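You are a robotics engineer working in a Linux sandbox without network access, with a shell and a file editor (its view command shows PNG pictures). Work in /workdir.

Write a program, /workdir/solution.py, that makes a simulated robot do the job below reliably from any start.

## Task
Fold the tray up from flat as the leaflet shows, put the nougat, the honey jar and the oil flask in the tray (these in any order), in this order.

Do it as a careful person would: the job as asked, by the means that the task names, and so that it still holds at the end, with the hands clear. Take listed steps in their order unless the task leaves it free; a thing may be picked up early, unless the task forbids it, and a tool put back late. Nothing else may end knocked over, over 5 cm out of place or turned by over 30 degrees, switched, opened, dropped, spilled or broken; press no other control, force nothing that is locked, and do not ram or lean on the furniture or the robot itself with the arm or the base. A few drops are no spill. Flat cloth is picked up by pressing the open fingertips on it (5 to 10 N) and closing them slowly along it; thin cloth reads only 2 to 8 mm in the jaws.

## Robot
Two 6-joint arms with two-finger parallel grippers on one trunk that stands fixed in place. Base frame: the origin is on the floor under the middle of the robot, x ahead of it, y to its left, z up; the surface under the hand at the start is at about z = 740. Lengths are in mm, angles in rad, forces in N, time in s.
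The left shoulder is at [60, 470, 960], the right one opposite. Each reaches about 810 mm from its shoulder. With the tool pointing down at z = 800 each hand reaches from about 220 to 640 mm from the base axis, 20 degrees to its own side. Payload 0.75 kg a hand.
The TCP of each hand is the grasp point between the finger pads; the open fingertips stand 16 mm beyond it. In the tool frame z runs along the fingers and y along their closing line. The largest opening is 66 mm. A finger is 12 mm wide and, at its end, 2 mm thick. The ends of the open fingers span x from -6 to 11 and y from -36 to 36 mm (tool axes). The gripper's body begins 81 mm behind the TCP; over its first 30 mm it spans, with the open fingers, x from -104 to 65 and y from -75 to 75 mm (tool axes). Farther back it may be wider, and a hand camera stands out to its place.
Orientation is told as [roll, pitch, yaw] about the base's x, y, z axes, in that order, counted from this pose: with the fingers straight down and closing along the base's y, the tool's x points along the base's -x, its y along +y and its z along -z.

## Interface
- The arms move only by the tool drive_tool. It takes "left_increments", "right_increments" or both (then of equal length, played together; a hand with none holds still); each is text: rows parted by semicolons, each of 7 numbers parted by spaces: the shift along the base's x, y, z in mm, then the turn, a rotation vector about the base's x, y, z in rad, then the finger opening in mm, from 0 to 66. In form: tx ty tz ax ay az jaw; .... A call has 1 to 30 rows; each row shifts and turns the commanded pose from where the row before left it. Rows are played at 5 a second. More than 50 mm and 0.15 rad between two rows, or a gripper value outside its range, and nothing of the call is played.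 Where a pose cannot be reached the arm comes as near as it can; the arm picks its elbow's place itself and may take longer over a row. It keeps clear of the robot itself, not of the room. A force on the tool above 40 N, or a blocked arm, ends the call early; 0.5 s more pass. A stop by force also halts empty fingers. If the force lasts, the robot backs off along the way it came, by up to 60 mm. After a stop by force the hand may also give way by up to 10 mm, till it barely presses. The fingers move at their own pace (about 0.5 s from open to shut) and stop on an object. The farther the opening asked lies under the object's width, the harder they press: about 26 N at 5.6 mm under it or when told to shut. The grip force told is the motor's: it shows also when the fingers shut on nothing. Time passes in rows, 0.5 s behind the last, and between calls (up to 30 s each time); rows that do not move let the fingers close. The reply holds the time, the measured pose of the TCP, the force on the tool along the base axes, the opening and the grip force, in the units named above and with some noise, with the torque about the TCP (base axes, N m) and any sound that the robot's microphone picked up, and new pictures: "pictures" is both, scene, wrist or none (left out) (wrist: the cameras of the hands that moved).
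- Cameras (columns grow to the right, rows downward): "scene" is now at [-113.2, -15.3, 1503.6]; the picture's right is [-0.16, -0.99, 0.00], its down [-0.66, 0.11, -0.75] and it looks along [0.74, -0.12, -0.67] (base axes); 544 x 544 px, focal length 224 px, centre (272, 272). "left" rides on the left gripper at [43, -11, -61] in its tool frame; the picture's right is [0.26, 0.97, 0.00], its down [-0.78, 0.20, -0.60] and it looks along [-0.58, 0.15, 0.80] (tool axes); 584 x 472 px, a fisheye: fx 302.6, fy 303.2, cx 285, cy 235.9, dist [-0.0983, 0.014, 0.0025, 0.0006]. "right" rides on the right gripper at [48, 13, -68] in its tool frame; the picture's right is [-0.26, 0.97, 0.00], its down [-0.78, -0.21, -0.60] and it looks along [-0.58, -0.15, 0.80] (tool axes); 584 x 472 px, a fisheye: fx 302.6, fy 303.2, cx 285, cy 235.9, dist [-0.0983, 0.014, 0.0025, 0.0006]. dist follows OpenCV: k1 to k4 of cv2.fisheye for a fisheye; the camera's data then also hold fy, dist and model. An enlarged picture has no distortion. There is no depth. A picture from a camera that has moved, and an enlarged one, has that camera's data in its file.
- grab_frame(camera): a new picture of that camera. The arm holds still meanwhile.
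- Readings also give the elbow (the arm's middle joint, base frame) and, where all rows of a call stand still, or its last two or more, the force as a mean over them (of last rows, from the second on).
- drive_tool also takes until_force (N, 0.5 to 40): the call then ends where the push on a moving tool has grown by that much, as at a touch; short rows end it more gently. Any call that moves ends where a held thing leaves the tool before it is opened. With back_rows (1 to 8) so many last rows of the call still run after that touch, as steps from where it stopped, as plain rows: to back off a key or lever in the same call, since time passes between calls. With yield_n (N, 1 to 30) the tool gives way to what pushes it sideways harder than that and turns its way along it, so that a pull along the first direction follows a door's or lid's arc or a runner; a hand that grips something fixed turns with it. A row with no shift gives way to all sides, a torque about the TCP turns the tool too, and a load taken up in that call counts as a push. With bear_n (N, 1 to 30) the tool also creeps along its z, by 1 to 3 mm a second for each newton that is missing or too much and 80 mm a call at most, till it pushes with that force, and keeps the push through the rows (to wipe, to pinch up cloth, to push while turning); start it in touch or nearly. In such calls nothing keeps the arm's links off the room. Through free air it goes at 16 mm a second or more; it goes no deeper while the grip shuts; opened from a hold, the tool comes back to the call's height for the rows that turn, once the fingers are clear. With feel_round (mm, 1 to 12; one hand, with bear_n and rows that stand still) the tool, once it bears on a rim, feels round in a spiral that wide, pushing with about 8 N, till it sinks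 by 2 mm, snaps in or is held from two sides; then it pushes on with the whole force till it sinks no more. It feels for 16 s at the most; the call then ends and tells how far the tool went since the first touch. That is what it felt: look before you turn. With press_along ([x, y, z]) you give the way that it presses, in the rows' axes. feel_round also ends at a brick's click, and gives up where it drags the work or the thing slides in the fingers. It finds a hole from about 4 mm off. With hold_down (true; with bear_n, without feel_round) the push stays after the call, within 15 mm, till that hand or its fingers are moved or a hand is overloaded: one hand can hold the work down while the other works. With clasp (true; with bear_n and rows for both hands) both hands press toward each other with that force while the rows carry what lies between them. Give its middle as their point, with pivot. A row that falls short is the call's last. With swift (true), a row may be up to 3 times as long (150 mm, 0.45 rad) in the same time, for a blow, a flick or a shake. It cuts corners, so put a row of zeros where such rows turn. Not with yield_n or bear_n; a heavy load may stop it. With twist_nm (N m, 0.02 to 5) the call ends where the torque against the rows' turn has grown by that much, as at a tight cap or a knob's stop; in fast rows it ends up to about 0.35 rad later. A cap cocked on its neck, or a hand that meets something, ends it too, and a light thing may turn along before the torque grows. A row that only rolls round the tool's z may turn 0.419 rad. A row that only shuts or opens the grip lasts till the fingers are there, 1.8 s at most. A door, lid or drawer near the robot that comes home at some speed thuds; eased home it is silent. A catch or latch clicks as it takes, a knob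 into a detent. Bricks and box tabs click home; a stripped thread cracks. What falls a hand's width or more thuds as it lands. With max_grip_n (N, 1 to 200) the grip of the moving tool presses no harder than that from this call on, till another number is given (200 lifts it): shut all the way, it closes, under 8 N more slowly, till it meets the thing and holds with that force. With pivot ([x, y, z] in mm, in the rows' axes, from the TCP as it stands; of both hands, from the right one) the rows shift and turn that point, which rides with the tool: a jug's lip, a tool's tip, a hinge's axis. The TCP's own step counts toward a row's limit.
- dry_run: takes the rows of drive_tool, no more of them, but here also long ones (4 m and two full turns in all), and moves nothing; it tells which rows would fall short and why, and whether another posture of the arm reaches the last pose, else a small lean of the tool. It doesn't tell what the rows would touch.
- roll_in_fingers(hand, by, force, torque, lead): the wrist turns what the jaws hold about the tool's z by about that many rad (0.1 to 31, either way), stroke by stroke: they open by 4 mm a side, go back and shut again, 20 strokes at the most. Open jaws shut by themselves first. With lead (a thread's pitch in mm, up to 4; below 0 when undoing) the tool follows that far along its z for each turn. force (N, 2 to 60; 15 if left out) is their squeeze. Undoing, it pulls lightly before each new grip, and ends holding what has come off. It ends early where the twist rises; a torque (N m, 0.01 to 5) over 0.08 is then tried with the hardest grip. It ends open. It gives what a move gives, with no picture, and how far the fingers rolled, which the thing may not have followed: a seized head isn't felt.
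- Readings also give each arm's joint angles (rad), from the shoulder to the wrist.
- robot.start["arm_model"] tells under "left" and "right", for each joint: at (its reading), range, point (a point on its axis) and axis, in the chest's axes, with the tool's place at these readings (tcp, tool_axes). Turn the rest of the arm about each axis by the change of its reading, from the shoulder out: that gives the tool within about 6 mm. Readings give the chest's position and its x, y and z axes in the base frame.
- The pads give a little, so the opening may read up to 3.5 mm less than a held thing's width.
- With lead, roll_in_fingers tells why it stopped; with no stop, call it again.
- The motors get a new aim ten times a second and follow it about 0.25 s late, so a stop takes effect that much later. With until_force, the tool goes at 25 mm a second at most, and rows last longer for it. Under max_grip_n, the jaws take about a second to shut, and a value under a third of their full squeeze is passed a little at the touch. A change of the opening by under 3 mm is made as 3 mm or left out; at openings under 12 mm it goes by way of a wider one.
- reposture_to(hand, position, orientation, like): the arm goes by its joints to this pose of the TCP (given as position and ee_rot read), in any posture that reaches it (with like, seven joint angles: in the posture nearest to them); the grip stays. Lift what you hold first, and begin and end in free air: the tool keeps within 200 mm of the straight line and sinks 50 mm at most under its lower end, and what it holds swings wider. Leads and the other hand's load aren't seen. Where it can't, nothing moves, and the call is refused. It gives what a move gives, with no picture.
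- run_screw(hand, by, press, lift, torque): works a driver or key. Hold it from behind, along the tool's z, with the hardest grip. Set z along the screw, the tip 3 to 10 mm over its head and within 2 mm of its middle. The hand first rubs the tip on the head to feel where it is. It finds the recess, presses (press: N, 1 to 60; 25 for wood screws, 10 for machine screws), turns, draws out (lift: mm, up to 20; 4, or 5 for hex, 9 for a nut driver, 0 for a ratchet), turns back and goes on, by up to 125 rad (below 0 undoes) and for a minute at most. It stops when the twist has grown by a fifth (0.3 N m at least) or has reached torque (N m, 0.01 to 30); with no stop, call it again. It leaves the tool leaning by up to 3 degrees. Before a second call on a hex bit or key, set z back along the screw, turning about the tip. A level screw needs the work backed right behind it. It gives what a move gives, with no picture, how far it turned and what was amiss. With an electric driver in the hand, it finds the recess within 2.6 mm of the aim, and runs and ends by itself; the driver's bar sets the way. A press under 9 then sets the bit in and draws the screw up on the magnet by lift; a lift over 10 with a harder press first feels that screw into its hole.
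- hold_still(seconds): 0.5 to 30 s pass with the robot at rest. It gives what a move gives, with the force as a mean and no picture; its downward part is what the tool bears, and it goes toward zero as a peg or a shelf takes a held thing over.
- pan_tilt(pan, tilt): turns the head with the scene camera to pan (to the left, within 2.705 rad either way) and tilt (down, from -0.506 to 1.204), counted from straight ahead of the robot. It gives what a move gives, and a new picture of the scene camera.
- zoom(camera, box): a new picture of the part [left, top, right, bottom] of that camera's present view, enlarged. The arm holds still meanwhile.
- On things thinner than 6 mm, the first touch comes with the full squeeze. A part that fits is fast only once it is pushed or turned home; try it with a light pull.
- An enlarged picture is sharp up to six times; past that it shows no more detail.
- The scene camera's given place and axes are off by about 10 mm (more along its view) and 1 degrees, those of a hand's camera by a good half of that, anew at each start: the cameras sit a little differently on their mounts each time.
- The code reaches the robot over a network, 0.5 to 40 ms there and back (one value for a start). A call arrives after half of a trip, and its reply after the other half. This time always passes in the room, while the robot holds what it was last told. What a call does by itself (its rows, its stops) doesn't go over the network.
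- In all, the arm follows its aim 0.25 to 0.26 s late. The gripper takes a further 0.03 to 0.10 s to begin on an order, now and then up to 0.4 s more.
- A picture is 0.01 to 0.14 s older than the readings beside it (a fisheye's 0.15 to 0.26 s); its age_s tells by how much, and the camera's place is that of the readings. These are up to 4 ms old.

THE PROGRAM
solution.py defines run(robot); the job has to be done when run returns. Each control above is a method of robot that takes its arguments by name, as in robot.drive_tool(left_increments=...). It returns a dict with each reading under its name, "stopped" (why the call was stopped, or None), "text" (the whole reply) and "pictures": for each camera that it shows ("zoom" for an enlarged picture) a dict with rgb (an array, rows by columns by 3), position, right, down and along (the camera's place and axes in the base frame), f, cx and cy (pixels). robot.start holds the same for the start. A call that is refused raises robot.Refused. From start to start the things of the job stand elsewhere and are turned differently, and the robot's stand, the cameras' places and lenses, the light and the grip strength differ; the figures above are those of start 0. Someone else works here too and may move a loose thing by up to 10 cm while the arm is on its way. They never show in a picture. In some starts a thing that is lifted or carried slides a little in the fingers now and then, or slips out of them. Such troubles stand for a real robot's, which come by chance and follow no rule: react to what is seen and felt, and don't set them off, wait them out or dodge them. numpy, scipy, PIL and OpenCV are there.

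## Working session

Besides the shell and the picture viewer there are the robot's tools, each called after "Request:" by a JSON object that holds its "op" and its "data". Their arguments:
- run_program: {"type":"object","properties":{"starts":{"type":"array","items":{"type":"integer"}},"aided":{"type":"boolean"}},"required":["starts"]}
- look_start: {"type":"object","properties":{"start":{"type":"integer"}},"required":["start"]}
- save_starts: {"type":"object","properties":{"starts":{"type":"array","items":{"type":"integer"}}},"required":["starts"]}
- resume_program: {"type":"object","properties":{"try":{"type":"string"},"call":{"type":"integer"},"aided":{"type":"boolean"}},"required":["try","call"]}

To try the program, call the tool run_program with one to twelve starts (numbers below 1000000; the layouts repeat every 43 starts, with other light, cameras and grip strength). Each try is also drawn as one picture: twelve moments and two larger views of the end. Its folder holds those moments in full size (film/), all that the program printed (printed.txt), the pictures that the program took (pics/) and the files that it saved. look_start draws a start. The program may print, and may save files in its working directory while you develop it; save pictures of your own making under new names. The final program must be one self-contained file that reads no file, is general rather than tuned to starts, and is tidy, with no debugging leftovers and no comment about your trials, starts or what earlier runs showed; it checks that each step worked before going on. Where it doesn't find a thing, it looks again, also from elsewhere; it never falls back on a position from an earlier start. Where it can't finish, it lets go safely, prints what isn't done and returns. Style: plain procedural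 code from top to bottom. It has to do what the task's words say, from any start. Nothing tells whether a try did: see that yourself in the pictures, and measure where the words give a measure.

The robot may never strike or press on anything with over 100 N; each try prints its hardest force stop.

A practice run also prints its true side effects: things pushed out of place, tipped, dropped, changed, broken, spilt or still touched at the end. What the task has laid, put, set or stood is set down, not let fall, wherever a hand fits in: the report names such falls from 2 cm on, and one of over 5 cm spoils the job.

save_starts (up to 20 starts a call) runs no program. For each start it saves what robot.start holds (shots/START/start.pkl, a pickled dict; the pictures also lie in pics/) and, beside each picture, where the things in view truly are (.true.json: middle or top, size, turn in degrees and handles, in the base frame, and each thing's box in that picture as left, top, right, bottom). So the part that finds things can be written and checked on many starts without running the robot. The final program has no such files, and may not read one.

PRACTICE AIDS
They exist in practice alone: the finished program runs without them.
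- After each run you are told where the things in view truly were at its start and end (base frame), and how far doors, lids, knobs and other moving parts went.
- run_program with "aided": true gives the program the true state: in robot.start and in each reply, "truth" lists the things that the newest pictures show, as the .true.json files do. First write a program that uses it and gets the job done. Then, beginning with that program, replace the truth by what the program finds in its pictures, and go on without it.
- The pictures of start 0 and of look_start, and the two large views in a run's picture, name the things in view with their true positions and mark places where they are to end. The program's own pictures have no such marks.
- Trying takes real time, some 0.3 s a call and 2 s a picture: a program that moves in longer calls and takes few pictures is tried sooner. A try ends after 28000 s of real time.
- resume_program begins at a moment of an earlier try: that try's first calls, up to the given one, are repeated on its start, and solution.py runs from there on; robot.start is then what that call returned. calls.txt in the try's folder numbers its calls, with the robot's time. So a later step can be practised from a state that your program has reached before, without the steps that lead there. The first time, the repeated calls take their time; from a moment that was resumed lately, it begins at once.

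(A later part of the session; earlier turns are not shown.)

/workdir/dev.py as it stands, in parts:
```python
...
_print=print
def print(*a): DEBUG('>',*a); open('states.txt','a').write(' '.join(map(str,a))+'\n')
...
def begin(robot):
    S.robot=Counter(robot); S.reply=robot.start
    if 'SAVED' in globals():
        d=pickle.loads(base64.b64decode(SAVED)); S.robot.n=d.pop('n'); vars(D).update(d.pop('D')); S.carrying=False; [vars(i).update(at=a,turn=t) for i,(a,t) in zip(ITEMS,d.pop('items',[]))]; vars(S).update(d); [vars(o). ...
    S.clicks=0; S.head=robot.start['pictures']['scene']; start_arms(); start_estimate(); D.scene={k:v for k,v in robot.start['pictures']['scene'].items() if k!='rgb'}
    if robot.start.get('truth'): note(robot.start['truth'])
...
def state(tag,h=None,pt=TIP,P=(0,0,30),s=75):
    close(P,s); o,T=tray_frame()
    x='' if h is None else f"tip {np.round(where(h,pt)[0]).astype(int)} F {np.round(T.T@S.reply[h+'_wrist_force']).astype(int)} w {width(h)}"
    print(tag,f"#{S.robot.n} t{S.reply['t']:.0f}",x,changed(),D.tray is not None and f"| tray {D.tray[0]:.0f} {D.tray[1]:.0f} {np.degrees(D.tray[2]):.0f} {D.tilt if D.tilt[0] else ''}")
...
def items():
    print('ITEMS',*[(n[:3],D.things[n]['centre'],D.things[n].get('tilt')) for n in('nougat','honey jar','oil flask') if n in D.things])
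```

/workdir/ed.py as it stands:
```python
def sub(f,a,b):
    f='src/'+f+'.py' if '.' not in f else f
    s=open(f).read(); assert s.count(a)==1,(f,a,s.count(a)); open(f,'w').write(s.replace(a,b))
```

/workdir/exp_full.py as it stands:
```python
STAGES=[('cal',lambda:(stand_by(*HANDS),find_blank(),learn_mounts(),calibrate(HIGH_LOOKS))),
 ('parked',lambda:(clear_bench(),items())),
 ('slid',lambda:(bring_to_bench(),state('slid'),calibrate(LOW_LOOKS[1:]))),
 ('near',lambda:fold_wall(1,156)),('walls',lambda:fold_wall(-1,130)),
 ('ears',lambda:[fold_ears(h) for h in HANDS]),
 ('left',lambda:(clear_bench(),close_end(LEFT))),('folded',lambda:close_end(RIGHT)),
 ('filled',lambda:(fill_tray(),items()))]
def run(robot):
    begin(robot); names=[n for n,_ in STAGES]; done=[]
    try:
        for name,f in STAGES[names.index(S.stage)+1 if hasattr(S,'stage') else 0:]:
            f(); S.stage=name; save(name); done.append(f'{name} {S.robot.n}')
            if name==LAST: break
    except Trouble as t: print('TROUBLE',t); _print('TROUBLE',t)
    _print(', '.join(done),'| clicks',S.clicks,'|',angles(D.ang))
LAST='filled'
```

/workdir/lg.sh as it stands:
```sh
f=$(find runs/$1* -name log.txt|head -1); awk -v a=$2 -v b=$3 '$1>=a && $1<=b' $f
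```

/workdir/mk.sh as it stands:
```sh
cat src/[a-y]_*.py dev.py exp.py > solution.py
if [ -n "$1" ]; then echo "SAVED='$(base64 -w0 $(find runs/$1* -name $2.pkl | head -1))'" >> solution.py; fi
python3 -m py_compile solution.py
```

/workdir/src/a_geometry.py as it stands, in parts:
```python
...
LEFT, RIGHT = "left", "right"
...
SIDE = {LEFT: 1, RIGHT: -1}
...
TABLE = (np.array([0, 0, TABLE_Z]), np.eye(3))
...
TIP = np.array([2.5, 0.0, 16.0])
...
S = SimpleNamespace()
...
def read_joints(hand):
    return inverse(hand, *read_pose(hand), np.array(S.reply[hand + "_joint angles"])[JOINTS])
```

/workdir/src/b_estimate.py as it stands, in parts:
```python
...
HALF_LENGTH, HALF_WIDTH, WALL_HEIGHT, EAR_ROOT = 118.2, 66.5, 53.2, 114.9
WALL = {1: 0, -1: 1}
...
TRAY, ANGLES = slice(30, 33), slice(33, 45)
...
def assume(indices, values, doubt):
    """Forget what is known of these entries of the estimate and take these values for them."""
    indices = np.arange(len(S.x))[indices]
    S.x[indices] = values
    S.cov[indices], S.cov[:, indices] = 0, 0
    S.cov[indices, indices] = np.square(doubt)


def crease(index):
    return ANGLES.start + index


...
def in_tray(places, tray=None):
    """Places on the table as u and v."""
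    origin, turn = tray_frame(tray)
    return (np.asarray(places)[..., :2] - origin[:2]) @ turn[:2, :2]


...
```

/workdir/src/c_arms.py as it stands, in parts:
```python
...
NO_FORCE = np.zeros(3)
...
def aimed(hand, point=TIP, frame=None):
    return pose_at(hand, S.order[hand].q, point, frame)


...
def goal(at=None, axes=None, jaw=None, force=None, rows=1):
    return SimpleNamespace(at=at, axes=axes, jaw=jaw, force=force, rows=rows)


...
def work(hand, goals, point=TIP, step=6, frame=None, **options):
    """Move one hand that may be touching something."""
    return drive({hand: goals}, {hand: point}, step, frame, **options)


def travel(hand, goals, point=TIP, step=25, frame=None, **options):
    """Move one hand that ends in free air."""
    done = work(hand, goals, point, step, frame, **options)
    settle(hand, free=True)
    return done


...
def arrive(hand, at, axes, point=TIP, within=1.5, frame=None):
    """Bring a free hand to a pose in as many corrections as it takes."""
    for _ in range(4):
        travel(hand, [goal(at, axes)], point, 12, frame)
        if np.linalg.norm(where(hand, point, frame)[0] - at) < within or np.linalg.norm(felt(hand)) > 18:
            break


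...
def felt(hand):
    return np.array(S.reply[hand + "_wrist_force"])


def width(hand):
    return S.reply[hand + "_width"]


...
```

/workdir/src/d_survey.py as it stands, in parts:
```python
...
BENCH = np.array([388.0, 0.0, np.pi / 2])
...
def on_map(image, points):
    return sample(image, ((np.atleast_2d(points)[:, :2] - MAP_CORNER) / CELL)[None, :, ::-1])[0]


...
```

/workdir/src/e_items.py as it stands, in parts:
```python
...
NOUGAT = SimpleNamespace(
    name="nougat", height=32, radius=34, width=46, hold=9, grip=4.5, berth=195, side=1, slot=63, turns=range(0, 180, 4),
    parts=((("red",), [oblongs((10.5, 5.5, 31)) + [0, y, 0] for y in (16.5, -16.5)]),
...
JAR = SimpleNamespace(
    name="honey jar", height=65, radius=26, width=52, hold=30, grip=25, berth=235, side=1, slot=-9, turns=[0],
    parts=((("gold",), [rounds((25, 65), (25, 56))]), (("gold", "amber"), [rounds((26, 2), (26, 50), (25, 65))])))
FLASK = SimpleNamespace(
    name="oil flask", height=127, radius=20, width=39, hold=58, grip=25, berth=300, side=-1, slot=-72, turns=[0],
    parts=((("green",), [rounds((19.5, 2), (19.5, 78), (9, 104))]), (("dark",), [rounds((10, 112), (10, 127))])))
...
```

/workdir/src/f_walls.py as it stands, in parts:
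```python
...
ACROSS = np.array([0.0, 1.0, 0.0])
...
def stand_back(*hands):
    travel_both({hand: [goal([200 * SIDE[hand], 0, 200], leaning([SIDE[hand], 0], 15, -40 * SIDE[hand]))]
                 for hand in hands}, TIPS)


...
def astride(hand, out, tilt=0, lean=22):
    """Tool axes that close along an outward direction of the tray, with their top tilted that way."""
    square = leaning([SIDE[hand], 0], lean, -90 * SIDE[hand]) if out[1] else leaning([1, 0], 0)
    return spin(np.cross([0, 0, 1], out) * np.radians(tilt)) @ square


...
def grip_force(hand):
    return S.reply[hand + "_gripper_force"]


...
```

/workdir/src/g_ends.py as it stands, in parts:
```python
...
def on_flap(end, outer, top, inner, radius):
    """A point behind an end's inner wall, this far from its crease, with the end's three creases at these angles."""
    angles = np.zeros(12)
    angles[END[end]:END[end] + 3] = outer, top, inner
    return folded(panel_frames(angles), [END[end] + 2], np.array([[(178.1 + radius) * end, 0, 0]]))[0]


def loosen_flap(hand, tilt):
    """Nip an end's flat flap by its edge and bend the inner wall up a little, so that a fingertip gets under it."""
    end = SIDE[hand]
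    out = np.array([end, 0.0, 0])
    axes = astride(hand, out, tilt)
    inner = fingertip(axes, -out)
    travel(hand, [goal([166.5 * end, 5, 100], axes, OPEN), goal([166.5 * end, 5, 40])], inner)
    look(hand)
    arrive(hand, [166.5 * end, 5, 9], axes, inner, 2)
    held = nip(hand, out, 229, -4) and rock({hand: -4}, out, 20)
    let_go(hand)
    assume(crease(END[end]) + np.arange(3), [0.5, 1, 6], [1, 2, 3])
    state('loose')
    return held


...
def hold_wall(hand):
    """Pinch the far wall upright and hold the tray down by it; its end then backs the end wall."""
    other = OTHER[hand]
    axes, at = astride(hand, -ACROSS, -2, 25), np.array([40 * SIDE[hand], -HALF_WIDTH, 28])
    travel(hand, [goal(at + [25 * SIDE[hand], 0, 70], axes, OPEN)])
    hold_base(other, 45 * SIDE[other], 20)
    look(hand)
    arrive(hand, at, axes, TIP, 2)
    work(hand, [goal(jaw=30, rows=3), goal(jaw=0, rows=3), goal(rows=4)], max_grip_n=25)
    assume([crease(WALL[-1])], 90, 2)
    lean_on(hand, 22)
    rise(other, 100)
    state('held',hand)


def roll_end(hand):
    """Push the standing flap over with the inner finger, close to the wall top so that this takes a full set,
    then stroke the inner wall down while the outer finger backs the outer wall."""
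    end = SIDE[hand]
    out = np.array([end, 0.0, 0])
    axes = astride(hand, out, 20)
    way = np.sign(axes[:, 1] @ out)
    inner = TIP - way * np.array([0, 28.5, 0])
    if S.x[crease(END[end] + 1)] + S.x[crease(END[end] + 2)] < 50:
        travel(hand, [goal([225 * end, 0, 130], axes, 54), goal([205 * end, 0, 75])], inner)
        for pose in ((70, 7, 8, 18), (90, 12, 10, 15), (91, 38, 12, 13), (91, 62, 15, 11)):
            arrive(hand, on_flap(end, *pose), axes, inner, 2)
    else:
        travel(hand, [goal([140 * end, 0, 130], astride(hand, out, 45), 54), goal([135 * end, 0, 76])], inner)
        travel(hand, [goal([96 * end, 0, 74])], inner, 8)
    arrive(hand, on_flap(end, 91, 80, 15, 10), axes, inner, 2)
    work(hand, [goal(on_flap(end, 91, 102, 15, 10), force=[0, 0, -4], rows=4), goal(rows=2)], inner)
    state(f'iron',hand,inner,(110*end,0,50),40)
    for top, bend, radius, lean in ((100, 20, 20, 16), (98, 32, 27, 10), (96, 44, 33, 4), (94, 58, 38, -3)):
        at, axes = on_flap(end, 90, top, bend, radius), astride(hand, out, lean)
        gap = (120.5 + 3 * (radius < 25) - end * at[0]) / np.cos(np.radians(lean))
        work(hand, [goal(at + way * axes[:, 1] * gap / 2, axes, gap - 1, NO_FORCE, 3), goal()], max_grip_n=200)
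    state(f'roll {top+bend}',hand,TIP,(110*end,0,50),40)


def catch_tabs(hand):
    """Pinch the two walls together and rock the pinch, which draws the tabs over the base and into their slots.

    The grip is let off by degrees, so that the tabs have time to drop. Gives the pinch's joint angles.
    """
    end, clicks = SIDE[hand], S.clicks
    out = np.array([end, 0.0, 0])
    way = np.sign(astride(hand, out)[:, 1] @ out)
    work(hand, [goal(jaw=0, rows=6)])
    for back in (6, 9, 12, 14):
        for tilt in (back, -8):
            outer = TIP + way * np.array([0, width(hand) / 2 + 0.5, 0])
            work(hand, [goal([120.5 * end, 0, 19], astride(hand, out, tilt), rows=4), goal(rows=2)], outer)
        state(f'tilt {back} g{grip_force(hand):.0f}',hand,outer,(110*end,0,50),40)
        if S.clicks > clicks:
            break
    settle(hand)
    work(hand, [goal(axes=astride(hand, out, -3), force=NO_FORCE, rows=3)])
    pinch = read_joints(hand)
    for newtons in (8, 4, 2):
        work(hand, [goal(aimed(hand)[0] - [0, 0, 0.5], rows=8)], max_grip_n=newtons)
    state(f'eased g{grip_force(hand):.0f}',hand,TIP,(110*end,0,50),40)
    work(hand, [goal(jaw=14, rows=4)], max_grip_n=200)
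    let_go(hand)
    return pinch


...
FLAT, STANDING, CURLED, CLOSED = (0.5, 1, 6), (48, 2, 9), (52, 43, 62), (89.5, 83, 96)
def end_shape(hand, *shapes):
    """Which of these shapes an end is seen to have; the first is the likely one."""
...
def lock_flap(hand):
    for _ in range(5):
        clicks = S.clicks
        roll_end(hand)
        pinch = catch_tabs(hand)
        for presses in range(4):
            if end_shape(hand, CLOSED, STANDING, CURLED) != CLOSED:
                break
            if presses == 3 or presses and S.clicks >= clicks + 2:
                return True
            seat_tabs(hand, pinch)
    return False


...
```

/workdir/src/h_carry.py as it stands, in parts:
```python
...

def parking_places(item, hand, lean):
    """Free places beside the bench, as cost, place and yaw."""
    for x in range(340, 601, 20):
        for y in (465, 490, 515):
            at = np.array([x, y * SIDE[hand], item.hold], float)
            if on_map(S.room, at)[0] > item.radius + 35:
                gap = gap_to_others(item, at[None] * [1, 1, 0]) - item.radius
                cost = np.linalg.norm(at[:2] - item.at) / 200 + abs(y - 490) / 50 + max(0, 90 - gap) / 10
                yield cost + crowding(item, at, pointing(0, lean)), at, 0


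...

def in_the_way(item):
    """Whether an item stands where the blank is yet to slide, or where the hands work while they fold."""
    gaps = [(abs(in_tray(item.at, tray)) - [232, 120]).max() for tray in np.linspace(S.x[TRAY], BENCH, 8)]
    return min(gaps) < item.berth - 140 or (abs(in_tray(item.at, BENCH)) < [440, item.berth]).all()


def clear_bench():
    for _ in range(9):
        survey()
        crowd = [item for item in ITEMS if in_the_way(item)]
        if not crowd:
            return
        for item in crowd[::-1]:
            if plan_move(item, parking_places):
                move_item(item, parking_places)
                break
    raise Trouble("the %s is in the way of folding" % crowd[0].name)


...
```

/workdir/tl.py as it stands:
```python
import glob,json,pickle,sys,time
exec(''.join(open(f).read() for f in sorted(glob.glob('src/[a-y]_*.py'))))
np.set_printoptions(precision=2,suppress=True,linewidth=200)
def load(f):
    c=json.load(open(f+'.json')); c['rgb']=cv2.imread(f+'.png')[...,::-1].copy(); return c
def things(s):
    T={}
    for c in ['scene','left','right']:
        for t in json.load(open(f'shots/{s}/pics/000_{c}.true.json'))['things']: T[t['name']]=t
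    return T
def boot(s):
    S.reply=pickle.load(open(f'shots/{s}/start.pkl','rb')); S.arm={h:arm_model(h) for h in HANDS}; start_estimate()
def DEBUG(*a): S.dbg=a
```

```bash
cd /workdir; sh lg.sh 067_start4 43 60 | cut -c1-130; python3 - <<'E'
from ed import sub
sub('g_ends',"astride(hand, -ACROSS, -2, 25), np.array([40 * SIDE[hand], -HALF_WIDTH, 28])","astride(hand, -ACROSS, 2, 25), np.array([40 * SIDE[hand], -HALF_WIDTH - 1, 28])")
sub('g_ends',"assume([crease(WALL[-1])], 90, 2)","assume([crease(WALL[-1])], 88, 2)")
sub('g_ends','"""Pinch the far wall upright and hold the tray down by it; its end then backs the end wall."""','"""Hold the tray down by its far wall, pinched just short of upright, so that the end rolls in past it."""')
s=open('src/g_ends.py').read()
a=s.index("def roll_end")
b=s.index("def catch_tabs")
s=s[:a]+'''def backing(hand, gap, tilt, height, u=120.5, force=NO_FORCE):
    """The goal that puts the outer fingertip behind an end's outer wall, with the jaws this far apart."""
    out = np.array([SIDE[hand], 0.0, 0])
    axes = astride(hand, out, tilt)
    at = u * out + [0, 0, height] - np.sign(axes[:, 1] @ out) * axes[:, 1] * gap / 2
    return goal(at, axes, gap - 1, np.array(force, float), 3)


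def curl_flap(hand):
    """Push the standing flap over with the inner finger, close to the wall top, so that this takes a full set."""
    end = SIDE[hand]
    out = np.array([end, 0.0, 0])
    axes = astride(hand, out, 20)
    inner = TIP - np.sign(axes[:, 1] @ out) * np.array([0, 28.5, 0])
    travel(hand, [goal([225 * end, 0, 130], axes, 54), goal([205 * end, 0, 75])], inner)
    for pose in ((70, 7, 8, 18), (90, 12, 10, 15), (91, 38, 12, 13), (91, 62, 15, 11), (91, 80, 15, 10)):
        arrive(hand, on_flap(end, *pose), axes, inner, 2.5)
    travel(hand, [goal(on_flap(end, 91, 102, 15, 10), force=[0, 0, -4], rows=4), goal(rows=2)], inner)
    state(f'iron',hand,inner,(110*end,0,50),40)


def curl_flap_again(hand):
    """Raise an end that has sprung open with the outer finger and press its wall top down with the inner one."""
    travel(hand, [backing(hand, 55, 35, 110, 170), backing(hand, 55, 35, 42, 170)])
    for step in (backing(hand, 55, 35, 42), backing(hand, 30, 45, 50), backing(hand, 13, 45, 54)):
        travel(hand, [step], step=8)
        arrive(hand, step.at, step.axes, TIP, 2)
        state(f'again',hand,TIP,(110*SIDE[hand],0,50),40)
    travel(hand, [backing(hand, 13, 45, 44, force=[0, 0, -12]), goal(rows=3)])
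    state(f'iron again',hand,TIP,(110*SIDE[hand],0,50),40)
    travel(hand, [backing(hand, 30, 35, 48)])


def roll_end(hand):
    """Stroke the inner wall down with the inner finger, while the outer one backs the outer wall."""
    for gap, tilt, height, u in ((30, 16, 38, 123), (30, 10, 33, 120.5), (29, 4, 27, 120.5), (27, -3, 22, 120.5)):
        travel(hand, [backing(hand, gap, tilt, height, u), goal()], step=6, max_grip_n=200)
    state(f'rolled',hand,TIP,(110*SIDE[hand],0,50),40)


'''+s[b:]
s=s.replace('''    out = np.array([end, 0.0, 0])
    way = np.sign(astride(hand, out)[:, 1] @ out)
    work(hand, [goal(jaw=0, rows=6)])
    for back in (6, 9, 12, 14):
        for tilt in (back, -8):
            outer = TIP + way * np.array([0, width(hand) / 2 + 0.5, 0])
            work(hand, [goal([120.5 * end, 0, 19], astride(hand, out, tilt), rows=4), goal(rows=2)], outer)
        state(f'tilt {back} g{grip_force(hand):.0f}',hand,outer,(110*end,0,50),40)
''','''    out = np.array([end, 0.0, 0])
    work(hand, [goal(jaw=0, rows=6)])
    for back in (6, 9, 12, 14):
        for tilt in (back, -8):
            step = backing(hand, width(hand) + 1, tilt, 19)
            work(hand, [goal(step.at, step.axes, rows=4), goal(rows=2)])
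        state(f'tilt {back} g{grip_force(hand):.0f}',hand,TIP,(110*end,0,50),40)
''')
s=s.replace('''    for _ in range(5):
        clicks = S.clicks
        roll_end(hand)
''','''    for curl in [curl_flap] + [curl_flap_again] * 4:
        clicks = S.clicks
        curl(hand)
        roll_end(hand)
''')
open('src/g_ends.py','w').write(s)
sub('h_carry','''def in_the_way(item):
    """Whether an item stands where the blank is yet to slide, or where the hands work while they fold."""
    gaps = [(abs(in_tray(item.at, tray)) - [232, 120]).max() for tray in np.linspace(S.x[TRAY], BENCH, 8)]
    return min(gaps) < item.berth - 140 or (abs(in_tray(item.at, BENCH)) < [440, item.berth]).all()


''','')
sub('h_carry','''def parking_places(''','''def in_the_way(item, at, spare=0):
    """Whether an item at this place is where the blank is yet to slide, or where the hands work while they fold."""
    gaps = [(abs(in_tray(at, tray)) - [232, 120]).max() for tray in np.linspace(S.x[TRAY], BENCH, 8)]
    return min(gaps) < item.margin + spare or (abs(in_tray(at, BENCH)) - spare < [440, item.berth]).all()


def parking_places(''')
sub('h_carry',"for y in (465, 490, 515):","for y in (465, 490, 515, 540):")
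sub('h_carry',"if on_map(S.room, at)[0] > item.radius + 35:","if on_map(S.room, at)[0] > item.radius + 35 and not in_the_way(item, at, 20):")
sub('h_carry',"if in_the_way(item)]","if in_the_way(item, item.at)]")
sub('e_items','grip=4.5, berth=195, side=1, slot=63, turns=range(0, 180, 4),','grip=4.5, margin=55, berth=195, side=1, slot=63,\n    turns=range(0, 180, 4),')
sub('e_items','grip=25, berth=235,','grip=25, margin=80, berth=235,')
sub('e_items','grip=25, berth=300,','grip=25, margin=115, berth=300,')
E
python3 - <<'E'
import numpy as np
exec(open('/workdir/tl.py').read().replace("'src/","'/workdir/src/"))
for top,bend,r,lean in ((100, 20, 20, 16), (98, 32, 27, 10), (96, 44, 33, 4), (94, 58, 38, -3)):
    at=on_flap(1,90,top,bend,r); gap=(120.5+3*(r<25)-at[0])/np.cos(np.radians(lean)); print(at,gap,at[2]-gap*np.sin(np.radians(lean)))
E
```

```text
43 > took g23.3 #43 t59 tip [-211  226   57] F [0 3 3] w 38.3  | tray 423 -60 125 
44 swing r n4 aim 358 -358 82 err -1.2 -0.3 -1.9 rot 0.0 0.4 0.0 F 0 0 0 | 0 -0 -6 jaw 0 38.3 23 
45 carry r n1 aim 358 -358 82 err -0.5 0.1 0.8 rot 0.0 0.0 0.0 F 0 0 0 | 0 0 -6 jaw 0 38.3 23 
46 swing r n10 aim 360 -490 82 err -0.2 2.3 1.1 rot 0.3 -0.0 -0.0 F 0 0 0 | -4 0 -2 jaw 0 38.3 23 
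47 carry r n1 aim 360 -490 82 err 0.0 0.5 0.3 rot 0.3 0.2 -0.0 F 0 0 0 | -4 1 -1 jaw 0 38.3 23 
48 stand_down r n2 aim 360 -490 71 err 0.5 0.1 0.5 rot -0.1 -0.3 -0.2 F 0 0 0 | 1 0 0 jaw 0 38.3 23 
49 stand_down r n2 aim 360 -490 65 err 0.1 -0.1 -0.1 rot 0.2 -0.1 -0.3 F 0 0 0 | 1 -0 1 jaw 0 38.3 23 
50 stand_down r n1 aim 360 -490 63 err -0.3 -0.4 -0.9 rot -0.2 -0.1 0.2 F 0 0 0 | 1 -0 0 jaw 0 38.3 22 
51 stand_down r n1 aim 360 -490 61 err -0.4 -0.4 -1.3 rot -0.2 0.1 0.2 F 0 0 0 | -4 0 -1 jaw 0 38.3 23 
52 stand_down r n1 aim 360 -490 59 err 2.0 0.1 -0.0 rot 0.2 -0.4 -0.1 F 0 0 0 | -1 0 -1 jaw 0 38.3 23 
53 stand_down r n1 aim 360 -490 57 err 1.0 0.4 -0.1 rot 0.3 -0.0 -0.1 F 0 0 0 | 1 -0 3 jaw 0 38.3 23 
54 stand_down r n1 aim 360 -490 55 err 1.6 0.3 1.5 rot -0.1 -0.4 0.0 F 0 0 0 | -1 0 13 jaw 0 38.3 24 
55 stand_down r n1 aim 362 -490 59 err -1.9 -1.0 -1.8 rot -0.4 0.4 -0.1 F 0 0 0 | -1 -0 -6 jaw 0 38.3 23 
56 > set True #56 t70 tip [-321  302   57] F [ 0  1 -6] w 38.3  | tray 423 -60 125 
57 move_item r n4 aim -321 302 57 err -0.3 -0.3 0.2 rot 0.1 0.1 0.1 F 0 0 0 | 1 -0 0 jaw 55 55.3 0 
58 rise r n8 aim 360 -491 185 err 1.4 -0.2 0.5 rot 0.2 -0.3 0.2 F 0 0 0 | 1 0 -4 jaw 55 55.3 0 
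59 stand_by l n2 aim 330 240 400 err 4.7 -0.6 -3.5 rot 0.6 0.8 0.0 F 0 0 0 | 6 -4 4 jaw 66 66.1 0 
59 stand_by r n11 aim 330 -240 400 err 4.3 0.6 -2.9 rot -1.0 -0.1 -0.0 F 0 0 0 | -4 -3 -4 jaw 66 66.1 0 
60 search scene [  0.9 420.  -56.    2.2]
[93.53  0.   44.84] 31.176442531133713 36.24220313230665
[89.92  0.   37.56] 31.05395682123988 32.16887841543907
[89.18  0.   29.68] 31.400845364389973 27.493961842607725
[92.35  0.   21.38] 28.186648734386917 22.86000565635891
```

```bash
cd /workdir; python3 - <<'E'
from ed import sub
sub('h_carry','''    if felt(hand)[2] > 9:
        travel(hand, [goal(aimed(hand, frame=TABLE)[0] + [0, 0, (felt(hand)[2] - 7) / 3])], TIP, 4, TABLE)''','''    if felt(hand)[2] > 12:
        travel(hand, [goal(aimed(hand, frame=TABLE)[0] + [0, 0, (felt(hand)[2] - 10) / 3])], TIP, 4, TABLE)''')
E
cat > exp.py <<'E'
def run(robot):
    begin(robot); hand=LEFT
    for h,o in S.order.items(): o.q=read_joints(h); o.jaw=width(h); o.slack,o.load,o.extra=np.zeros((3,6)); o.force=NO_FORCE
    assume(TRAY,[380,-1,np.pi/2],[2,2,.01]); assume(ANGLES,[86,78,88,86,88,87,52,27,77,0,0,0],2)
    stand_back(hand); hold_wall(RIGHT); end_shape(hand,CURLED,STANDING,CLOSED)
    curl_flap_again(hand); roll_end(hand); pinch=catch_tabs(hand); end_shape(hand,CLOSED,CURLED,STANDING)
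    _print(open('states.txt').read())
E
sh mk.sh 067_start0 ears
```

```text
(no output)
```

Request:
{"op": "resume_program", "data": {"try": "runs/067_start0", "call": 733, "aided": true}}

```text
start 0: the program ran to its end; ended at 1022 s after 71 calls; force stops 7, the hardest at 41 N; side effects: wg tray front is still touched; picture: runs/068_start0/film.png
truly, at the start (base frame, mm): tray middle [376.0, -76.0, 741.0], turned 94.0 degrees; nougat middle [436.0, 253.0, 756.0], turned -86.0 degrees; tray inside top [372.0, -76.0, 743.0], turned 94.0 degrees; honey jar middle [325.0, 243.0, 772.0], turned 64.0 degrees; oil flask middle [496.0, -496.0, 803.0], turned -166.0 degrees; tray right inner wall middle [361.0, 128.0, 741.0], turned to 0.0 degrees (shut 90.0, open 0.0); tray right wall top middle [363.0, 98.0, 741.0], turned to 0.0 degrees (shut 90.0, open 0.0); tray right outer wall middle [365.0, 69.0, 741.0], turned to 0.0 degrees (shut 90.0, open 0.0); tray right back ear middle [274.0, 62.0, 741.0], turned to 0.0 degrees (shut 90.0, open 0.0); tray right front ear middle [457.0, 75.0, 741.0], turned to 0.0 degrees (shut 90.0, open 0.0); tray back wall middle [283.0, -83.0, 741.0], turned to 0.0 degrees (shut 90.0, open 0.0); tray left back ear middle [294.0, -227.0, 741.0], turned to 0.0 degrees (shut 90.0, open 0.0); tray left outer wall middle [386.0, -221.0, 741.0], turned to 0.0 degrees (shut 90.0, open 0.0); tray front wall middle [468.0, -69.0, 741.0], turned to 0.0 degrees (shut 90.0, open 0.0); tray left wall top middle [388.0, -250.0, 741.0], turned to 0.0 degrees (shut 90.0, open 0.0); tray left inner wall middle [390.0, -280.0, 741.0], turned to 0.0 degrees (shut 90.0, open 0.0)
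truly, at the end (base frame, mm): tray middle [378.0, 4.0, 742.0], turned 89.0 degrees; nougat middle [492.0, 497.0, 756.0], turned 1.0 degrees; tray inside top [374.0, 4.0, 743.0], turned 89.0 degrees; honey jar middle [333.0, 495.0, 772.0], turned 109.0 degrees; oil flask middle [496.0, -496.0, 803.0], turned -166.0 degrees; tray front wall middle [446.0, 3.0, 768.0], turned to 87.0 degrees (shut 90.0, open 0.0); tray left front ear middle [414.0, -113.0, 768.0], turned to 86.6 degrees (shut 90.0, open 0.0); tray left outer wall middle [375.0, -141.0, 742.0], turned to 0.7 degrees (shut 90.0, open 0.0); tray left back ear middle [337.0, -111.0, 769.0], turned to 87.8 degrees (shut 90.0, open 0.0); tray right inner wall middle [381.0, 131.0, 799.0], turned to 77.3 degrees (shut 90.0, open 0.0); tray right wall top middle [381.0, 155.0, 787.0], turned to 29.7 degrees (shut 90.0, open 0.0); tray back wall middle [310.0, 5.0, 768.0], turned to 86.2 degrees (shut 90.0, open 0.0); tray left wall top middle [374.0, -171.0, 742.0], turned to 0.1 degrees (shut 90.0, open 0.0); tray right back ear middle [342.0, 121.0, 769.0], turned to 87.6 degrees (shut 90.0, open 0.0); tray right outer wall middle [381.0, 139.0, 763.0], turned to 52.5 degrees (shut 90.0, open 0.0); tray left inner wall middle [374.0, -200.0, 743.0], turned to -0.0 degrees (shut 90.0, open 0.0)
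truly, parts that move: tray right inner wall turns from 90 (shut) to 0 (open) degrees: 0 at the start, -0.4 to 130 on the way, 77.3 at the end; tray right wall top turns from 90 (shut) to 0 (open) degrees: 0 at the start, -7.6 to 72 on the way, 29.7 at the end; tray right outer wall turns from 90 (shut) to 0 (open) degrees: 0 at the start, -0.1 to 91.2 on the way, 52.5 at the end; tray right back ear turns from 90 (shut) to 0 (open) degrees: 0 at the start, -23.2 to 149.5 on the way, 87.6 at the end; tray right front ear turns from 90 (shut) to 0 (open) degrees: 0 at the start, -0.1 to 147.4 on the way, 86.1 at the end; tray back wall turns from 90 (shut) to 0 (open) degrees: 0 at the start, 0 to 144.5 on the way, 86.2 at the end; tray left back ear turns from 90 (shut) to 0 (open) degrees: 0 at the start, -23.2 to 150.8 on the way, 87.8 at the end; tray left outer wall turns from 90 (shut) to 0 (open) degrees: 0 at the start, 0 to 1 on the way, 0.7 at the end
held #449 t966 tip [-41 -68  27] F [-5  4 21] w 2.0 F=87 Lo=51 Lt=27 Li=77 | tray 380 -1 90 
shape [50. 44. 62.] : #453 t969   | tray 380 -1 90 
again #459 t976 tip [97 -1 58] F [ 2  3 -3] w 54.0 LN=89 LF=89 Lo=86 | tray 380 -1 90 (1, 742.0)
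again #462 t978 tip [110   0  62] F [ 1 -1  2] w 29.2 F=85 Lo=84 Ro=1 | tray 381 -4 90 
again #466 t981 tip [117   2  58] F [4 5 4] w 12.0 Lo=82 | tray 381 -4 90 
iron again #468 t982 tip [111   0  58] F [ 2  4 21] w 9.6 Lo=89 | tray 381 -4 90 
rolled #474 t989 tip [108   3  15] F [5 6 2] w 26.0 F=87 Lt=46 Li=119 | tray 381 -4 90 
tilt 6 g26 #478 t995 tip [114   4  14] F [7 7 3] w 9.6 LN=90 Lo=90 Lt=60 | tray 379 0 90 
tilt 9 g26 #481 t998 tip [116   4  12] F [7 7 3] w 9.6  | tray 378 2 90 
tilt 12 g26 #484 t1002 tip [118   3  11] F [8 7 2] w 10.0  | tray 378 4 89 
tilt 14 g26 #487 t1006 tip [119   2   9] F [11  8  2] w 10.0  | tray 378 5 89 
eased g2 #492 t1013 tip [118   4   3] F [-1 -1  4] w 9.6  | tray 378 5 89 
shape [49. 45. 64.] : #501 t1022  LN=88 LF=86 Lo=52 Lt=30 Li=77 | tray 378 4 89
```

```bash
cd /workdir; sh lg.sh 068 466 492 | grep -v '>' | cut -c1-125; python3 - <<'E'
s=open('src/g_ends.py').read()
a=s.index("def curl_flap_again")
b=s.index("def roll_end")
s=s[:a]+'''def curl_flap_again(hand):
    """Press the wall top of an end that has sprung open over from outside, then raise the end with the outer finger."""
    end, axes = SIDE[hand], astride(hand, ACROSS, lean=38)
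    travel(hand, [goal([185 * end, 0, 120], axes, 50), goal([170 * end, 0, 56])])
    for u, z in ((154, 49), (137, 56), (118, 59)):
        arrive(hand, [u * end, 0, z], axes, TIP, 2.5)
    state(f'again',hand,TIP,(110*SIDE[hand],0,50),40)
    work(hand, [goal([115 * end, 0, 55], force=[-7 * end, 0, -20], rows=5), goal(rows=5)])
    state(f'iron again',hand,TIP,(110*SIDE[hand],0,50),40)
    travel(hand, [goal([125 * end, 0, 66], force=NO_FORCE, rows=3), goal([175 * end, 0, 110])], step=12)
    travel(hand, [backing(hand, 55, 35, 110, 170), backing(hand, 55, 35, 42, 170)])
    for step in (backing(hand, 55, 35, 42), backing(hand, 36, 25, 44)):
        travel(hand, [step], step=8)
        arrive(hand, step.at, step.axes, TIP, 2)
    state(f'raised',hand,TIP,(110*SIDE[hand],0,50),40)


'''+s[b:]
open('src/g_ends.py','w').write(s)
E
sh mk.sh 067_start0 ears
```

```text
467 curl_flap_again l n6 aim 116 0 49 err -5.1 0.4 9.0 rot -0.4 1.1 -0.1 F 0 0 -12 0 0 0| 2 4 21 jaw 12 9.6 0 
469 curl_flap_again l n3 aim 108 0 57 err 5.0 1.2 -11.7 rot 0.4 -1.2 -0.1 F 0 0 0 | 1 1 3 jaw 29 29.2 1 
470 roll_end l n5 aim 109 -0 42 err -4.1 -0.4 2.8 rot -0.5 0.1 -0.6 F 0 0 0 | 3 5 10 jaw 29 29.2 2 
471 roll_end l n4 aim 106 0 36 err -0.2 -0.5 -3.4 rot -0.3 -0.4 -0.8 F 0 0 0 | 2 3 3 jaw 29 29.2 1 
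472 roll_end l n4 aim 106 0 28 err 1.9 1.0 -5.2 rot 0.2 -1.0 -0.3 F 0 0 0 | 5 5 3 jaw 28 28.8 0 
473 roll_end l n4 aim 107 0 21 err 0.6 2.8 -5.9 rot 0.5 -0.8 -0.3 F 0 0 0 | 5 6 2 jaw 26 26.0 1 
475 catch_tabs l n6 aim 108 3 15 err 1.8 -0.3 -0.7 rot 0.2 -0.4 0.3 F 0 0 0 | 2 2 3 jaw 0 8.4 26 
476 catch_tabs l n6 aim 116 -0 19 err -5.7 2.8 -5.5 rot 0.1 -0.2 -0.4 F 0 0 0 | -12 -9 -4 jaw 0 8.8 26 
477 catch_tabs l n6 aim 116 0 18 err -1.8 3.6 -4.7 rot 0.4 -0.3 -0.0 F 0 0 0 | 7 7 3 jaw 0 9.6 26 
479 catch_tabs l n6 aim 115 -0 20 err -2.8 3.6 -7.3 rot 0.4 -0.9 -0.4 F 0 0 0 | -13 -10 -5 jaw 0 10.0 26 
480 catch_tabs l n6 aim 115 0 18 err 0.6 3.9 -5.9 rot 0.9 -0.5 -0.3 F 0 0 0 | 7 7 3 jaw 0 9.6 26 
482 catch_tabs l n6 aim 115 -0 20 err -2.4 3.7 -8.7 rot 0.4 -1.2 -0.4 F 0 0 0 | -12 -9 -4 jaw 0 12.0 26 
483 catch_tabs l n6 aim 114 0 18 err 3.7 2.7 -7.5 rot 0.9 -0.6 -0.4 F 0 0 0 | 8 7 2 jaw 0 10.0 26 
485 catch_tabs l n7 aim 115 -0 20 err -0.5 3.7 -10.1 rot 0.1 -1.0 -0.8 F 0 0 0 | -11 -10 -6 jaw 0 14.0 26 
486 catch_tabs l n7 aim 113 0 18 err 5.5 2.2 -8.7 rot 1.1 -0.8 -0.7 F 0 0 0 | 11 8 2 jaw 0 10.0 26 
488 catch_tabs l n3 aim 119 2 9 err -0.6 -0.3 -0.5 rot 0.1 -0.5 -0.7 F 0 0 0 | -4 -4 6 jaw 0 8.4 26 
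489 catch_tabs l n8 aim 119 2 9 err -0.6 -0.4 0.0 rot 0.0 -0.2 -0.6 F 0 0 0 | 1 1 6 jaw 0 8.8 8 
490 catch_tabs l n8 aim 119 2 8 err -0.4 0.2 -2.5 rot 0.1 -0.2 -0.2 F 0 0 0 | 1 2 8 jaw 0 9.2 5 
491 catch_tabs l n8 aim 119 2 8 err -0.4 1.4 -4.7 rot 0.3 -0.5 -0.3 F 0 0 0 | -1 -1 4 jaw 0 9.6 2 
```

Request:
{"op": "resume_program", "data": {"try": "runs/067_start0", "call": 733, "aided": true}}

```text
start 0: the program ran to its end; ended at 1036 s after 75 calls; force stops 0; side effects: wg tray front is still touched; picture: runs/069_start0/film.png
truly, at the start (base frame, mm): tray middle [376.0, -76.0, 741.0], turned 94.0 degrees; nougat middle [436.0, 253.0, 756.0], turned -86.0 degrees; tray inside top [372.0, -76.0, 743.0], turned 94.0 degrees; honey jar middle [325.0, 243.0, 772.0], turned 64.0 degrees; oil flask middle [496.0, -496.0, 803.0], turned -166.0 degrees; tray right inner wall middle [361.0, 128.0, 741.0], turned to 0.0 degrees (shut 90.0, open 0.0); tray right wall top middle [363.0, 98.0, 741.0], turned to 0.0 degrees (shut 90.0, open 0.0); tray right outer wall middle [365.0, 69.0, 741.0], turned to 0.0 degrees (shut 90.0, open 0.0); tray right back ear middle [274.0, 62.0, 741.0], turned to 0.0 degrees (shut 90.0, open 0.0); tray right front ear middle [457.0, 75.0, 741.0], turned to 0.0 degrees (shut 90.0, open 0.0); tray back wall middle [283.0, -83.0, 741.0], turned to 0.0 degrees (shut 90.0, open 0.0); tray left back ear middle [294.0, -227.0, 741.0], turned to 0.0 degrees (shut 90.0, open 0.0); tray left outer wall middle [386.0, -221.0, 741.0], turned to 0.0 degrees (shut 90.0, open 0.0); tray front wall middle [468.0, -69.0, 741.0], turned to 0.0 degrees (shut 90.0, open 0.0); tray left wall top middle [388.0, -250.0, 741.0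], turned to 0.0 degrees (shut 90.0, open 0.0); tray left inner wall middle [390.0, -280.0, 741.0], turned to 0.0 degrees (shut 90.0, open 0.0)
truly, at the end (base frame, mm): tray middle [378.0, 2.0, 742.0], turned 90.0 degrees; nougat middle [492.0, 497.0, 756.0], turned 1.0 degrees; tray inside top [374.0, 2.0, 743.0], turned 90.0 degrees; honey jar middle [333.0, 495.0, 772.0], turned 109.0 degrees; oil flask middle [496.0, -496.0, 803.0], turned -166.0 degrees; tray front wall middle [447.0, 2.0, 768.0], turned to 86.4 degrees (shut 90.0, open 0.0); tray left front ear middle [416.0, -115.0, 769.0], turned to 86.5 degrees (shut 90.0, open 0.0); tray left outer wall middle [378.0, -143.0, 742.0], turned to 0.8 degrees (shut 90.0, open 0.0); tray left back ear middle [339.0, -114.0, 769.0], turned to 87.8 degrees (shut 90.0, open 0.0); tray right inner wall middle [379.0, 126.0, 795.0], turned to 76.3 degrees (shut 90.0, open 0.0); tray right wall top middle [379.0, 152.0, 787.0], turned to 41.4 degrees (shut 90.0, open 0.0); tray back wall middle [310.0, 2.0, 768.0], turned to 85.5 degrees (shut 90.0, open 0.0); tray left wall top middle [378.0, -173.0, 742.0], turned to 0.1 degrees (shut 90.0, open 0.0); tray right back ear middle [340.0, 119.0, 769.0], turned to 87.2 degrees (shut 90.0, open 0.0); tray right outer wall middle [379.0, 137.0, 763.0], turned to 52.5 degrees (shut 90.0, open 0.0); tray left inner wall middle [377.0, -202.0, 743.0], turned to -0.0 degrees (shut 90.0, open 0.0)
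truly, parts that move: tray right inner wall turns from 90 (shut) to 0 (open) degrees: 0 at the start, 0 to 122.2 on the way, 76.3 at the end; tray right wall top turns from 90 (shut) to 0 (open) degrees: 0 at the start, 0 to 80.5 on the way, 41.4 at the end; tray right outer wall turns from 90 (shut) to 0 (open) degrees: 0 at the start, 0 to 90.5 on the way, 52.5 at the end; tray right back ear turns from 90 (shut) to 0 (open) degrees: 0 at the start, 0 to 90 on the way, 87.2 at the end; tray right front ear turns from 90 (shut) to 0 (open) degrees: 0 at the start, 0 to 90 on the way, 86.1 at the end; tray back wall turns from 90 (shut) to 0 (open) degrees: 0 at the start, 0 to 86.2 on the way, 85.5 at the end; tray left back ear turns from 90 (shut) to 0 (open) degrees: 0 at the start, 0 to 87.9 on the way, 87.8 at the end; tray left outer wall turns from 90 (shut) to 0 (open) degrees: 0 at the start, 0 to 1 on the way, 0.8 at the end
held #451 t967 tip [-40 -68  29] F [-3  4 21] w 2.0 F=86 Lo=49 Lt=26 Li=77 | tray 380 -1 90 
shape [50. 42. 62.] : #455 t970   | tray 380 -1 90 
again #464 t981 tip [117  -1  61] F [ 1  0 20] w 50.4 LF=88 Lo=80 Lt=58 Li=68 | tray 380 -1 90 
iron again #466 t984 tip [114  -1  60] F [ 7  3 36] w 49.6 LN=89 Lo=82 Lt=80 Li=39 | tray 380 -1 90 
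raised #473 t996 tip [104   1  51] F [-1 -4 -1] w 35.2 Lt=41 Li=66 Ro=1 | tray 381 -4 90 
rolled #478 t1002 tip [105   0  22] F [4 4 1] w 26.4 LN=89 LF=89 Lo=88 Lt=55 Li=103 | tray 381 -4 90 
tilt 6 g26 #482 t1007 tip [112   0  21] F [5 6 4] w 9.2 Lo=90 Lt=68 Li=112 | tray 381 -2 90 
tilt 9 g26 #485 t1011 tip [113   1  20] F [9 8 6] w 9.6  | tray 380 0 90 
tilt 12 g26 #488 t1014 tip [114   1  19] F [10  8  6] w 9.6 Lt=67 Li=113 | tray 379 0 90 
tilt 14 g26 #491 t1018 tip [116   1  18] F [10  7  2] w 9.6  | tray 378 2 90 
eased g3 #496 t1026 tip [116   1  18] F [0 0 6] w 9.2 Lt=61 Li=118 | tray 378 2 90 
shape [53. 48. 66.] : #505 t1036  LN=87 LF=86 Lo=52 Lt=41 Li=76 | tray 378 2 90
```

```bash
cd /workdir; python3 - <<'E'
from ed import sub
s=open('src/g_ends.py').read()
a=s.index("def curl_flap_again")
b=s.index("def roll_end")
s=s[:a]+'''def raise_curl(hand):
    """Raise an end that has sprung open again with the outer finger, and lay the inner one on its inner wall."""
    travel(hand, [backing(hand, 55, 35, 110, 170), backing(hand, 55, 35, 42, 170)])
    for step in (backing(hand, 55, 35, 42), backing(hand, 36, 25, 44)):
        travel(hand, [step], step=8)
        arrive(hand, step.at, step.axes, TIP, 2)
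    state(f'raised',hand,TIP,(110*SIDE[hand],0,50),40)


'''+s[b:]
s=s.replace("[curl_flap_again] * 4","[raise_curl] * 3")
s=s.replace("astride(hand, -ACROSS, 2, 25), np.array([40 * SIDE[hand], -HALF_WIDTH - 1, 28])","astride(hand, -ACROSS, 1.2, 25), np.array([40 * SIDE[hand], -HALF_WIDTH - 0.5, 28])")
open('src/g_ends.py','w').write(s)
E
cp exp_full.py exp.py; sh mk.sh; grep -h -E "wall [0-9]|top #|slid|loose|ear #" runs/067_start{0,2,6,11}/states.txt | cut -c1-120 | head -70
```

```text
slid #123 t148   | tray 390 3 91 
CHECKPOINT slid 144
loose True #196 t234  N=17 | tray 393 3 91 
top #227 t269 tip [-23  31  28] F [ 4  5 33] w 52.8 N=144 LN=-23 RN=-23 | tray 393 3 91 
wall 86
loose True #286 t339  F=18 | tray 388 1 92 
top #308 t367 tip [-31 -38  34] F [-2 -3  5] w 52.8 F=133 | tray 388 1 92 
wall 77
ear #350 t427  F=78 LF=86 | tray 387 2 92 
ear #372 t461  N=86 LN=88 | tray 387 2 92 
ear #406 t511  F=78 RF=87 | tray 388 -1 92 
ear #428 t545  N=86 RN=88 | tray 388 -1 92 
loose #479 t610   | tray 388 -1 92 
loose #502 t639  Li=5 | tray 387 -1 92 
slid #163 t197   | tray 391 -13 91 
CHECKPOINT slid 184
loose True #238 t281  N=14 | tray 391 -12 91 
top #269 t318 tip [-24  31  29] F [ 5  3 30] w 52.0 N=143 LN=-19 RN=-19 | tray 392 -14 91 
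wall 84
loose True #328 t388  F=14 | tray 383 -12 90 
top #352 t418 tip [-29 -40  36] F [-6  0  4] w 51.7 F=128 | tray 383 -12 90 
wall 74
ear #394 t479  F=75 LF=86 | tray 383 -11 90 
ear #416 t514  N=85 LN=88 | tray 383 -11 90 
ear #450 t565  F=77 RF=87 | tray 385 -15 90 
ear #472 t600  N=85 RN=88 | tray 385 -14 90 
loose #525 t667  Li=9 | tray 384 -14 90 
slid #123 t148   | tray 388 -1 88 
CHECKPOINT slid 144
loose True #192 t236  N=18 | tray 391 -2 88 
top #220 t270 tip [-28  30  30] F [-19  16  25] w 53.2 N=143 LN=-19 RN=-19 | tray 392 -2 88 
wall 77
loose False #287 t348  F=16 | tray 381 -6 90 
wall 15
top #315 t382 tip [-31 -38  35] F [ 1 -6 -1] w 52.4 F=132 | tray 381 -6 90 
wall 77
ear #354 t441  F=77 LF=87 | tray 381 -4 90 
ear #376 t475  N=84 LN=87 | tray 381 -4 90 
ear #407 t525  F=78 RF=87 | tray 383 -8 90 
ear #429 t560  N=85 RN=83 | tray 383 -8 90 
loose #481 t628  Li=6 | tray 384 -9 90 
slid #170 t198   | tray 404 -7 86 
CHECKPOINT slid 191
loose True #245 t279  N=17 | tray 405 -9 86 
top #275 t313 tip [-24  34  30] F [11  1 26] w 51.8 N=140 LN=-13 RN=-13 | tray 406 -10 86 
wall 83
loose True #347 t399  F=14 | tray 399 -7 85 
top #369 t428 tip [-32 -41  35] F [-1 -4  3] w 52.4 F=129 | tray 399 -7 85 
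wall 74
ear #409 t487  F=75 LF=86 | tray 398 -6 85 
ear #432 t521  N=84 LN=88 | tray 398 -6 85 
ear #465 t570  F=76 RF=86 | tray 399 -8 85 
ear #487 t604  N=84 RN=88 | tray 399 -8 85 
loose #537 t668  Li=7 | tray 399 -9 85 
```

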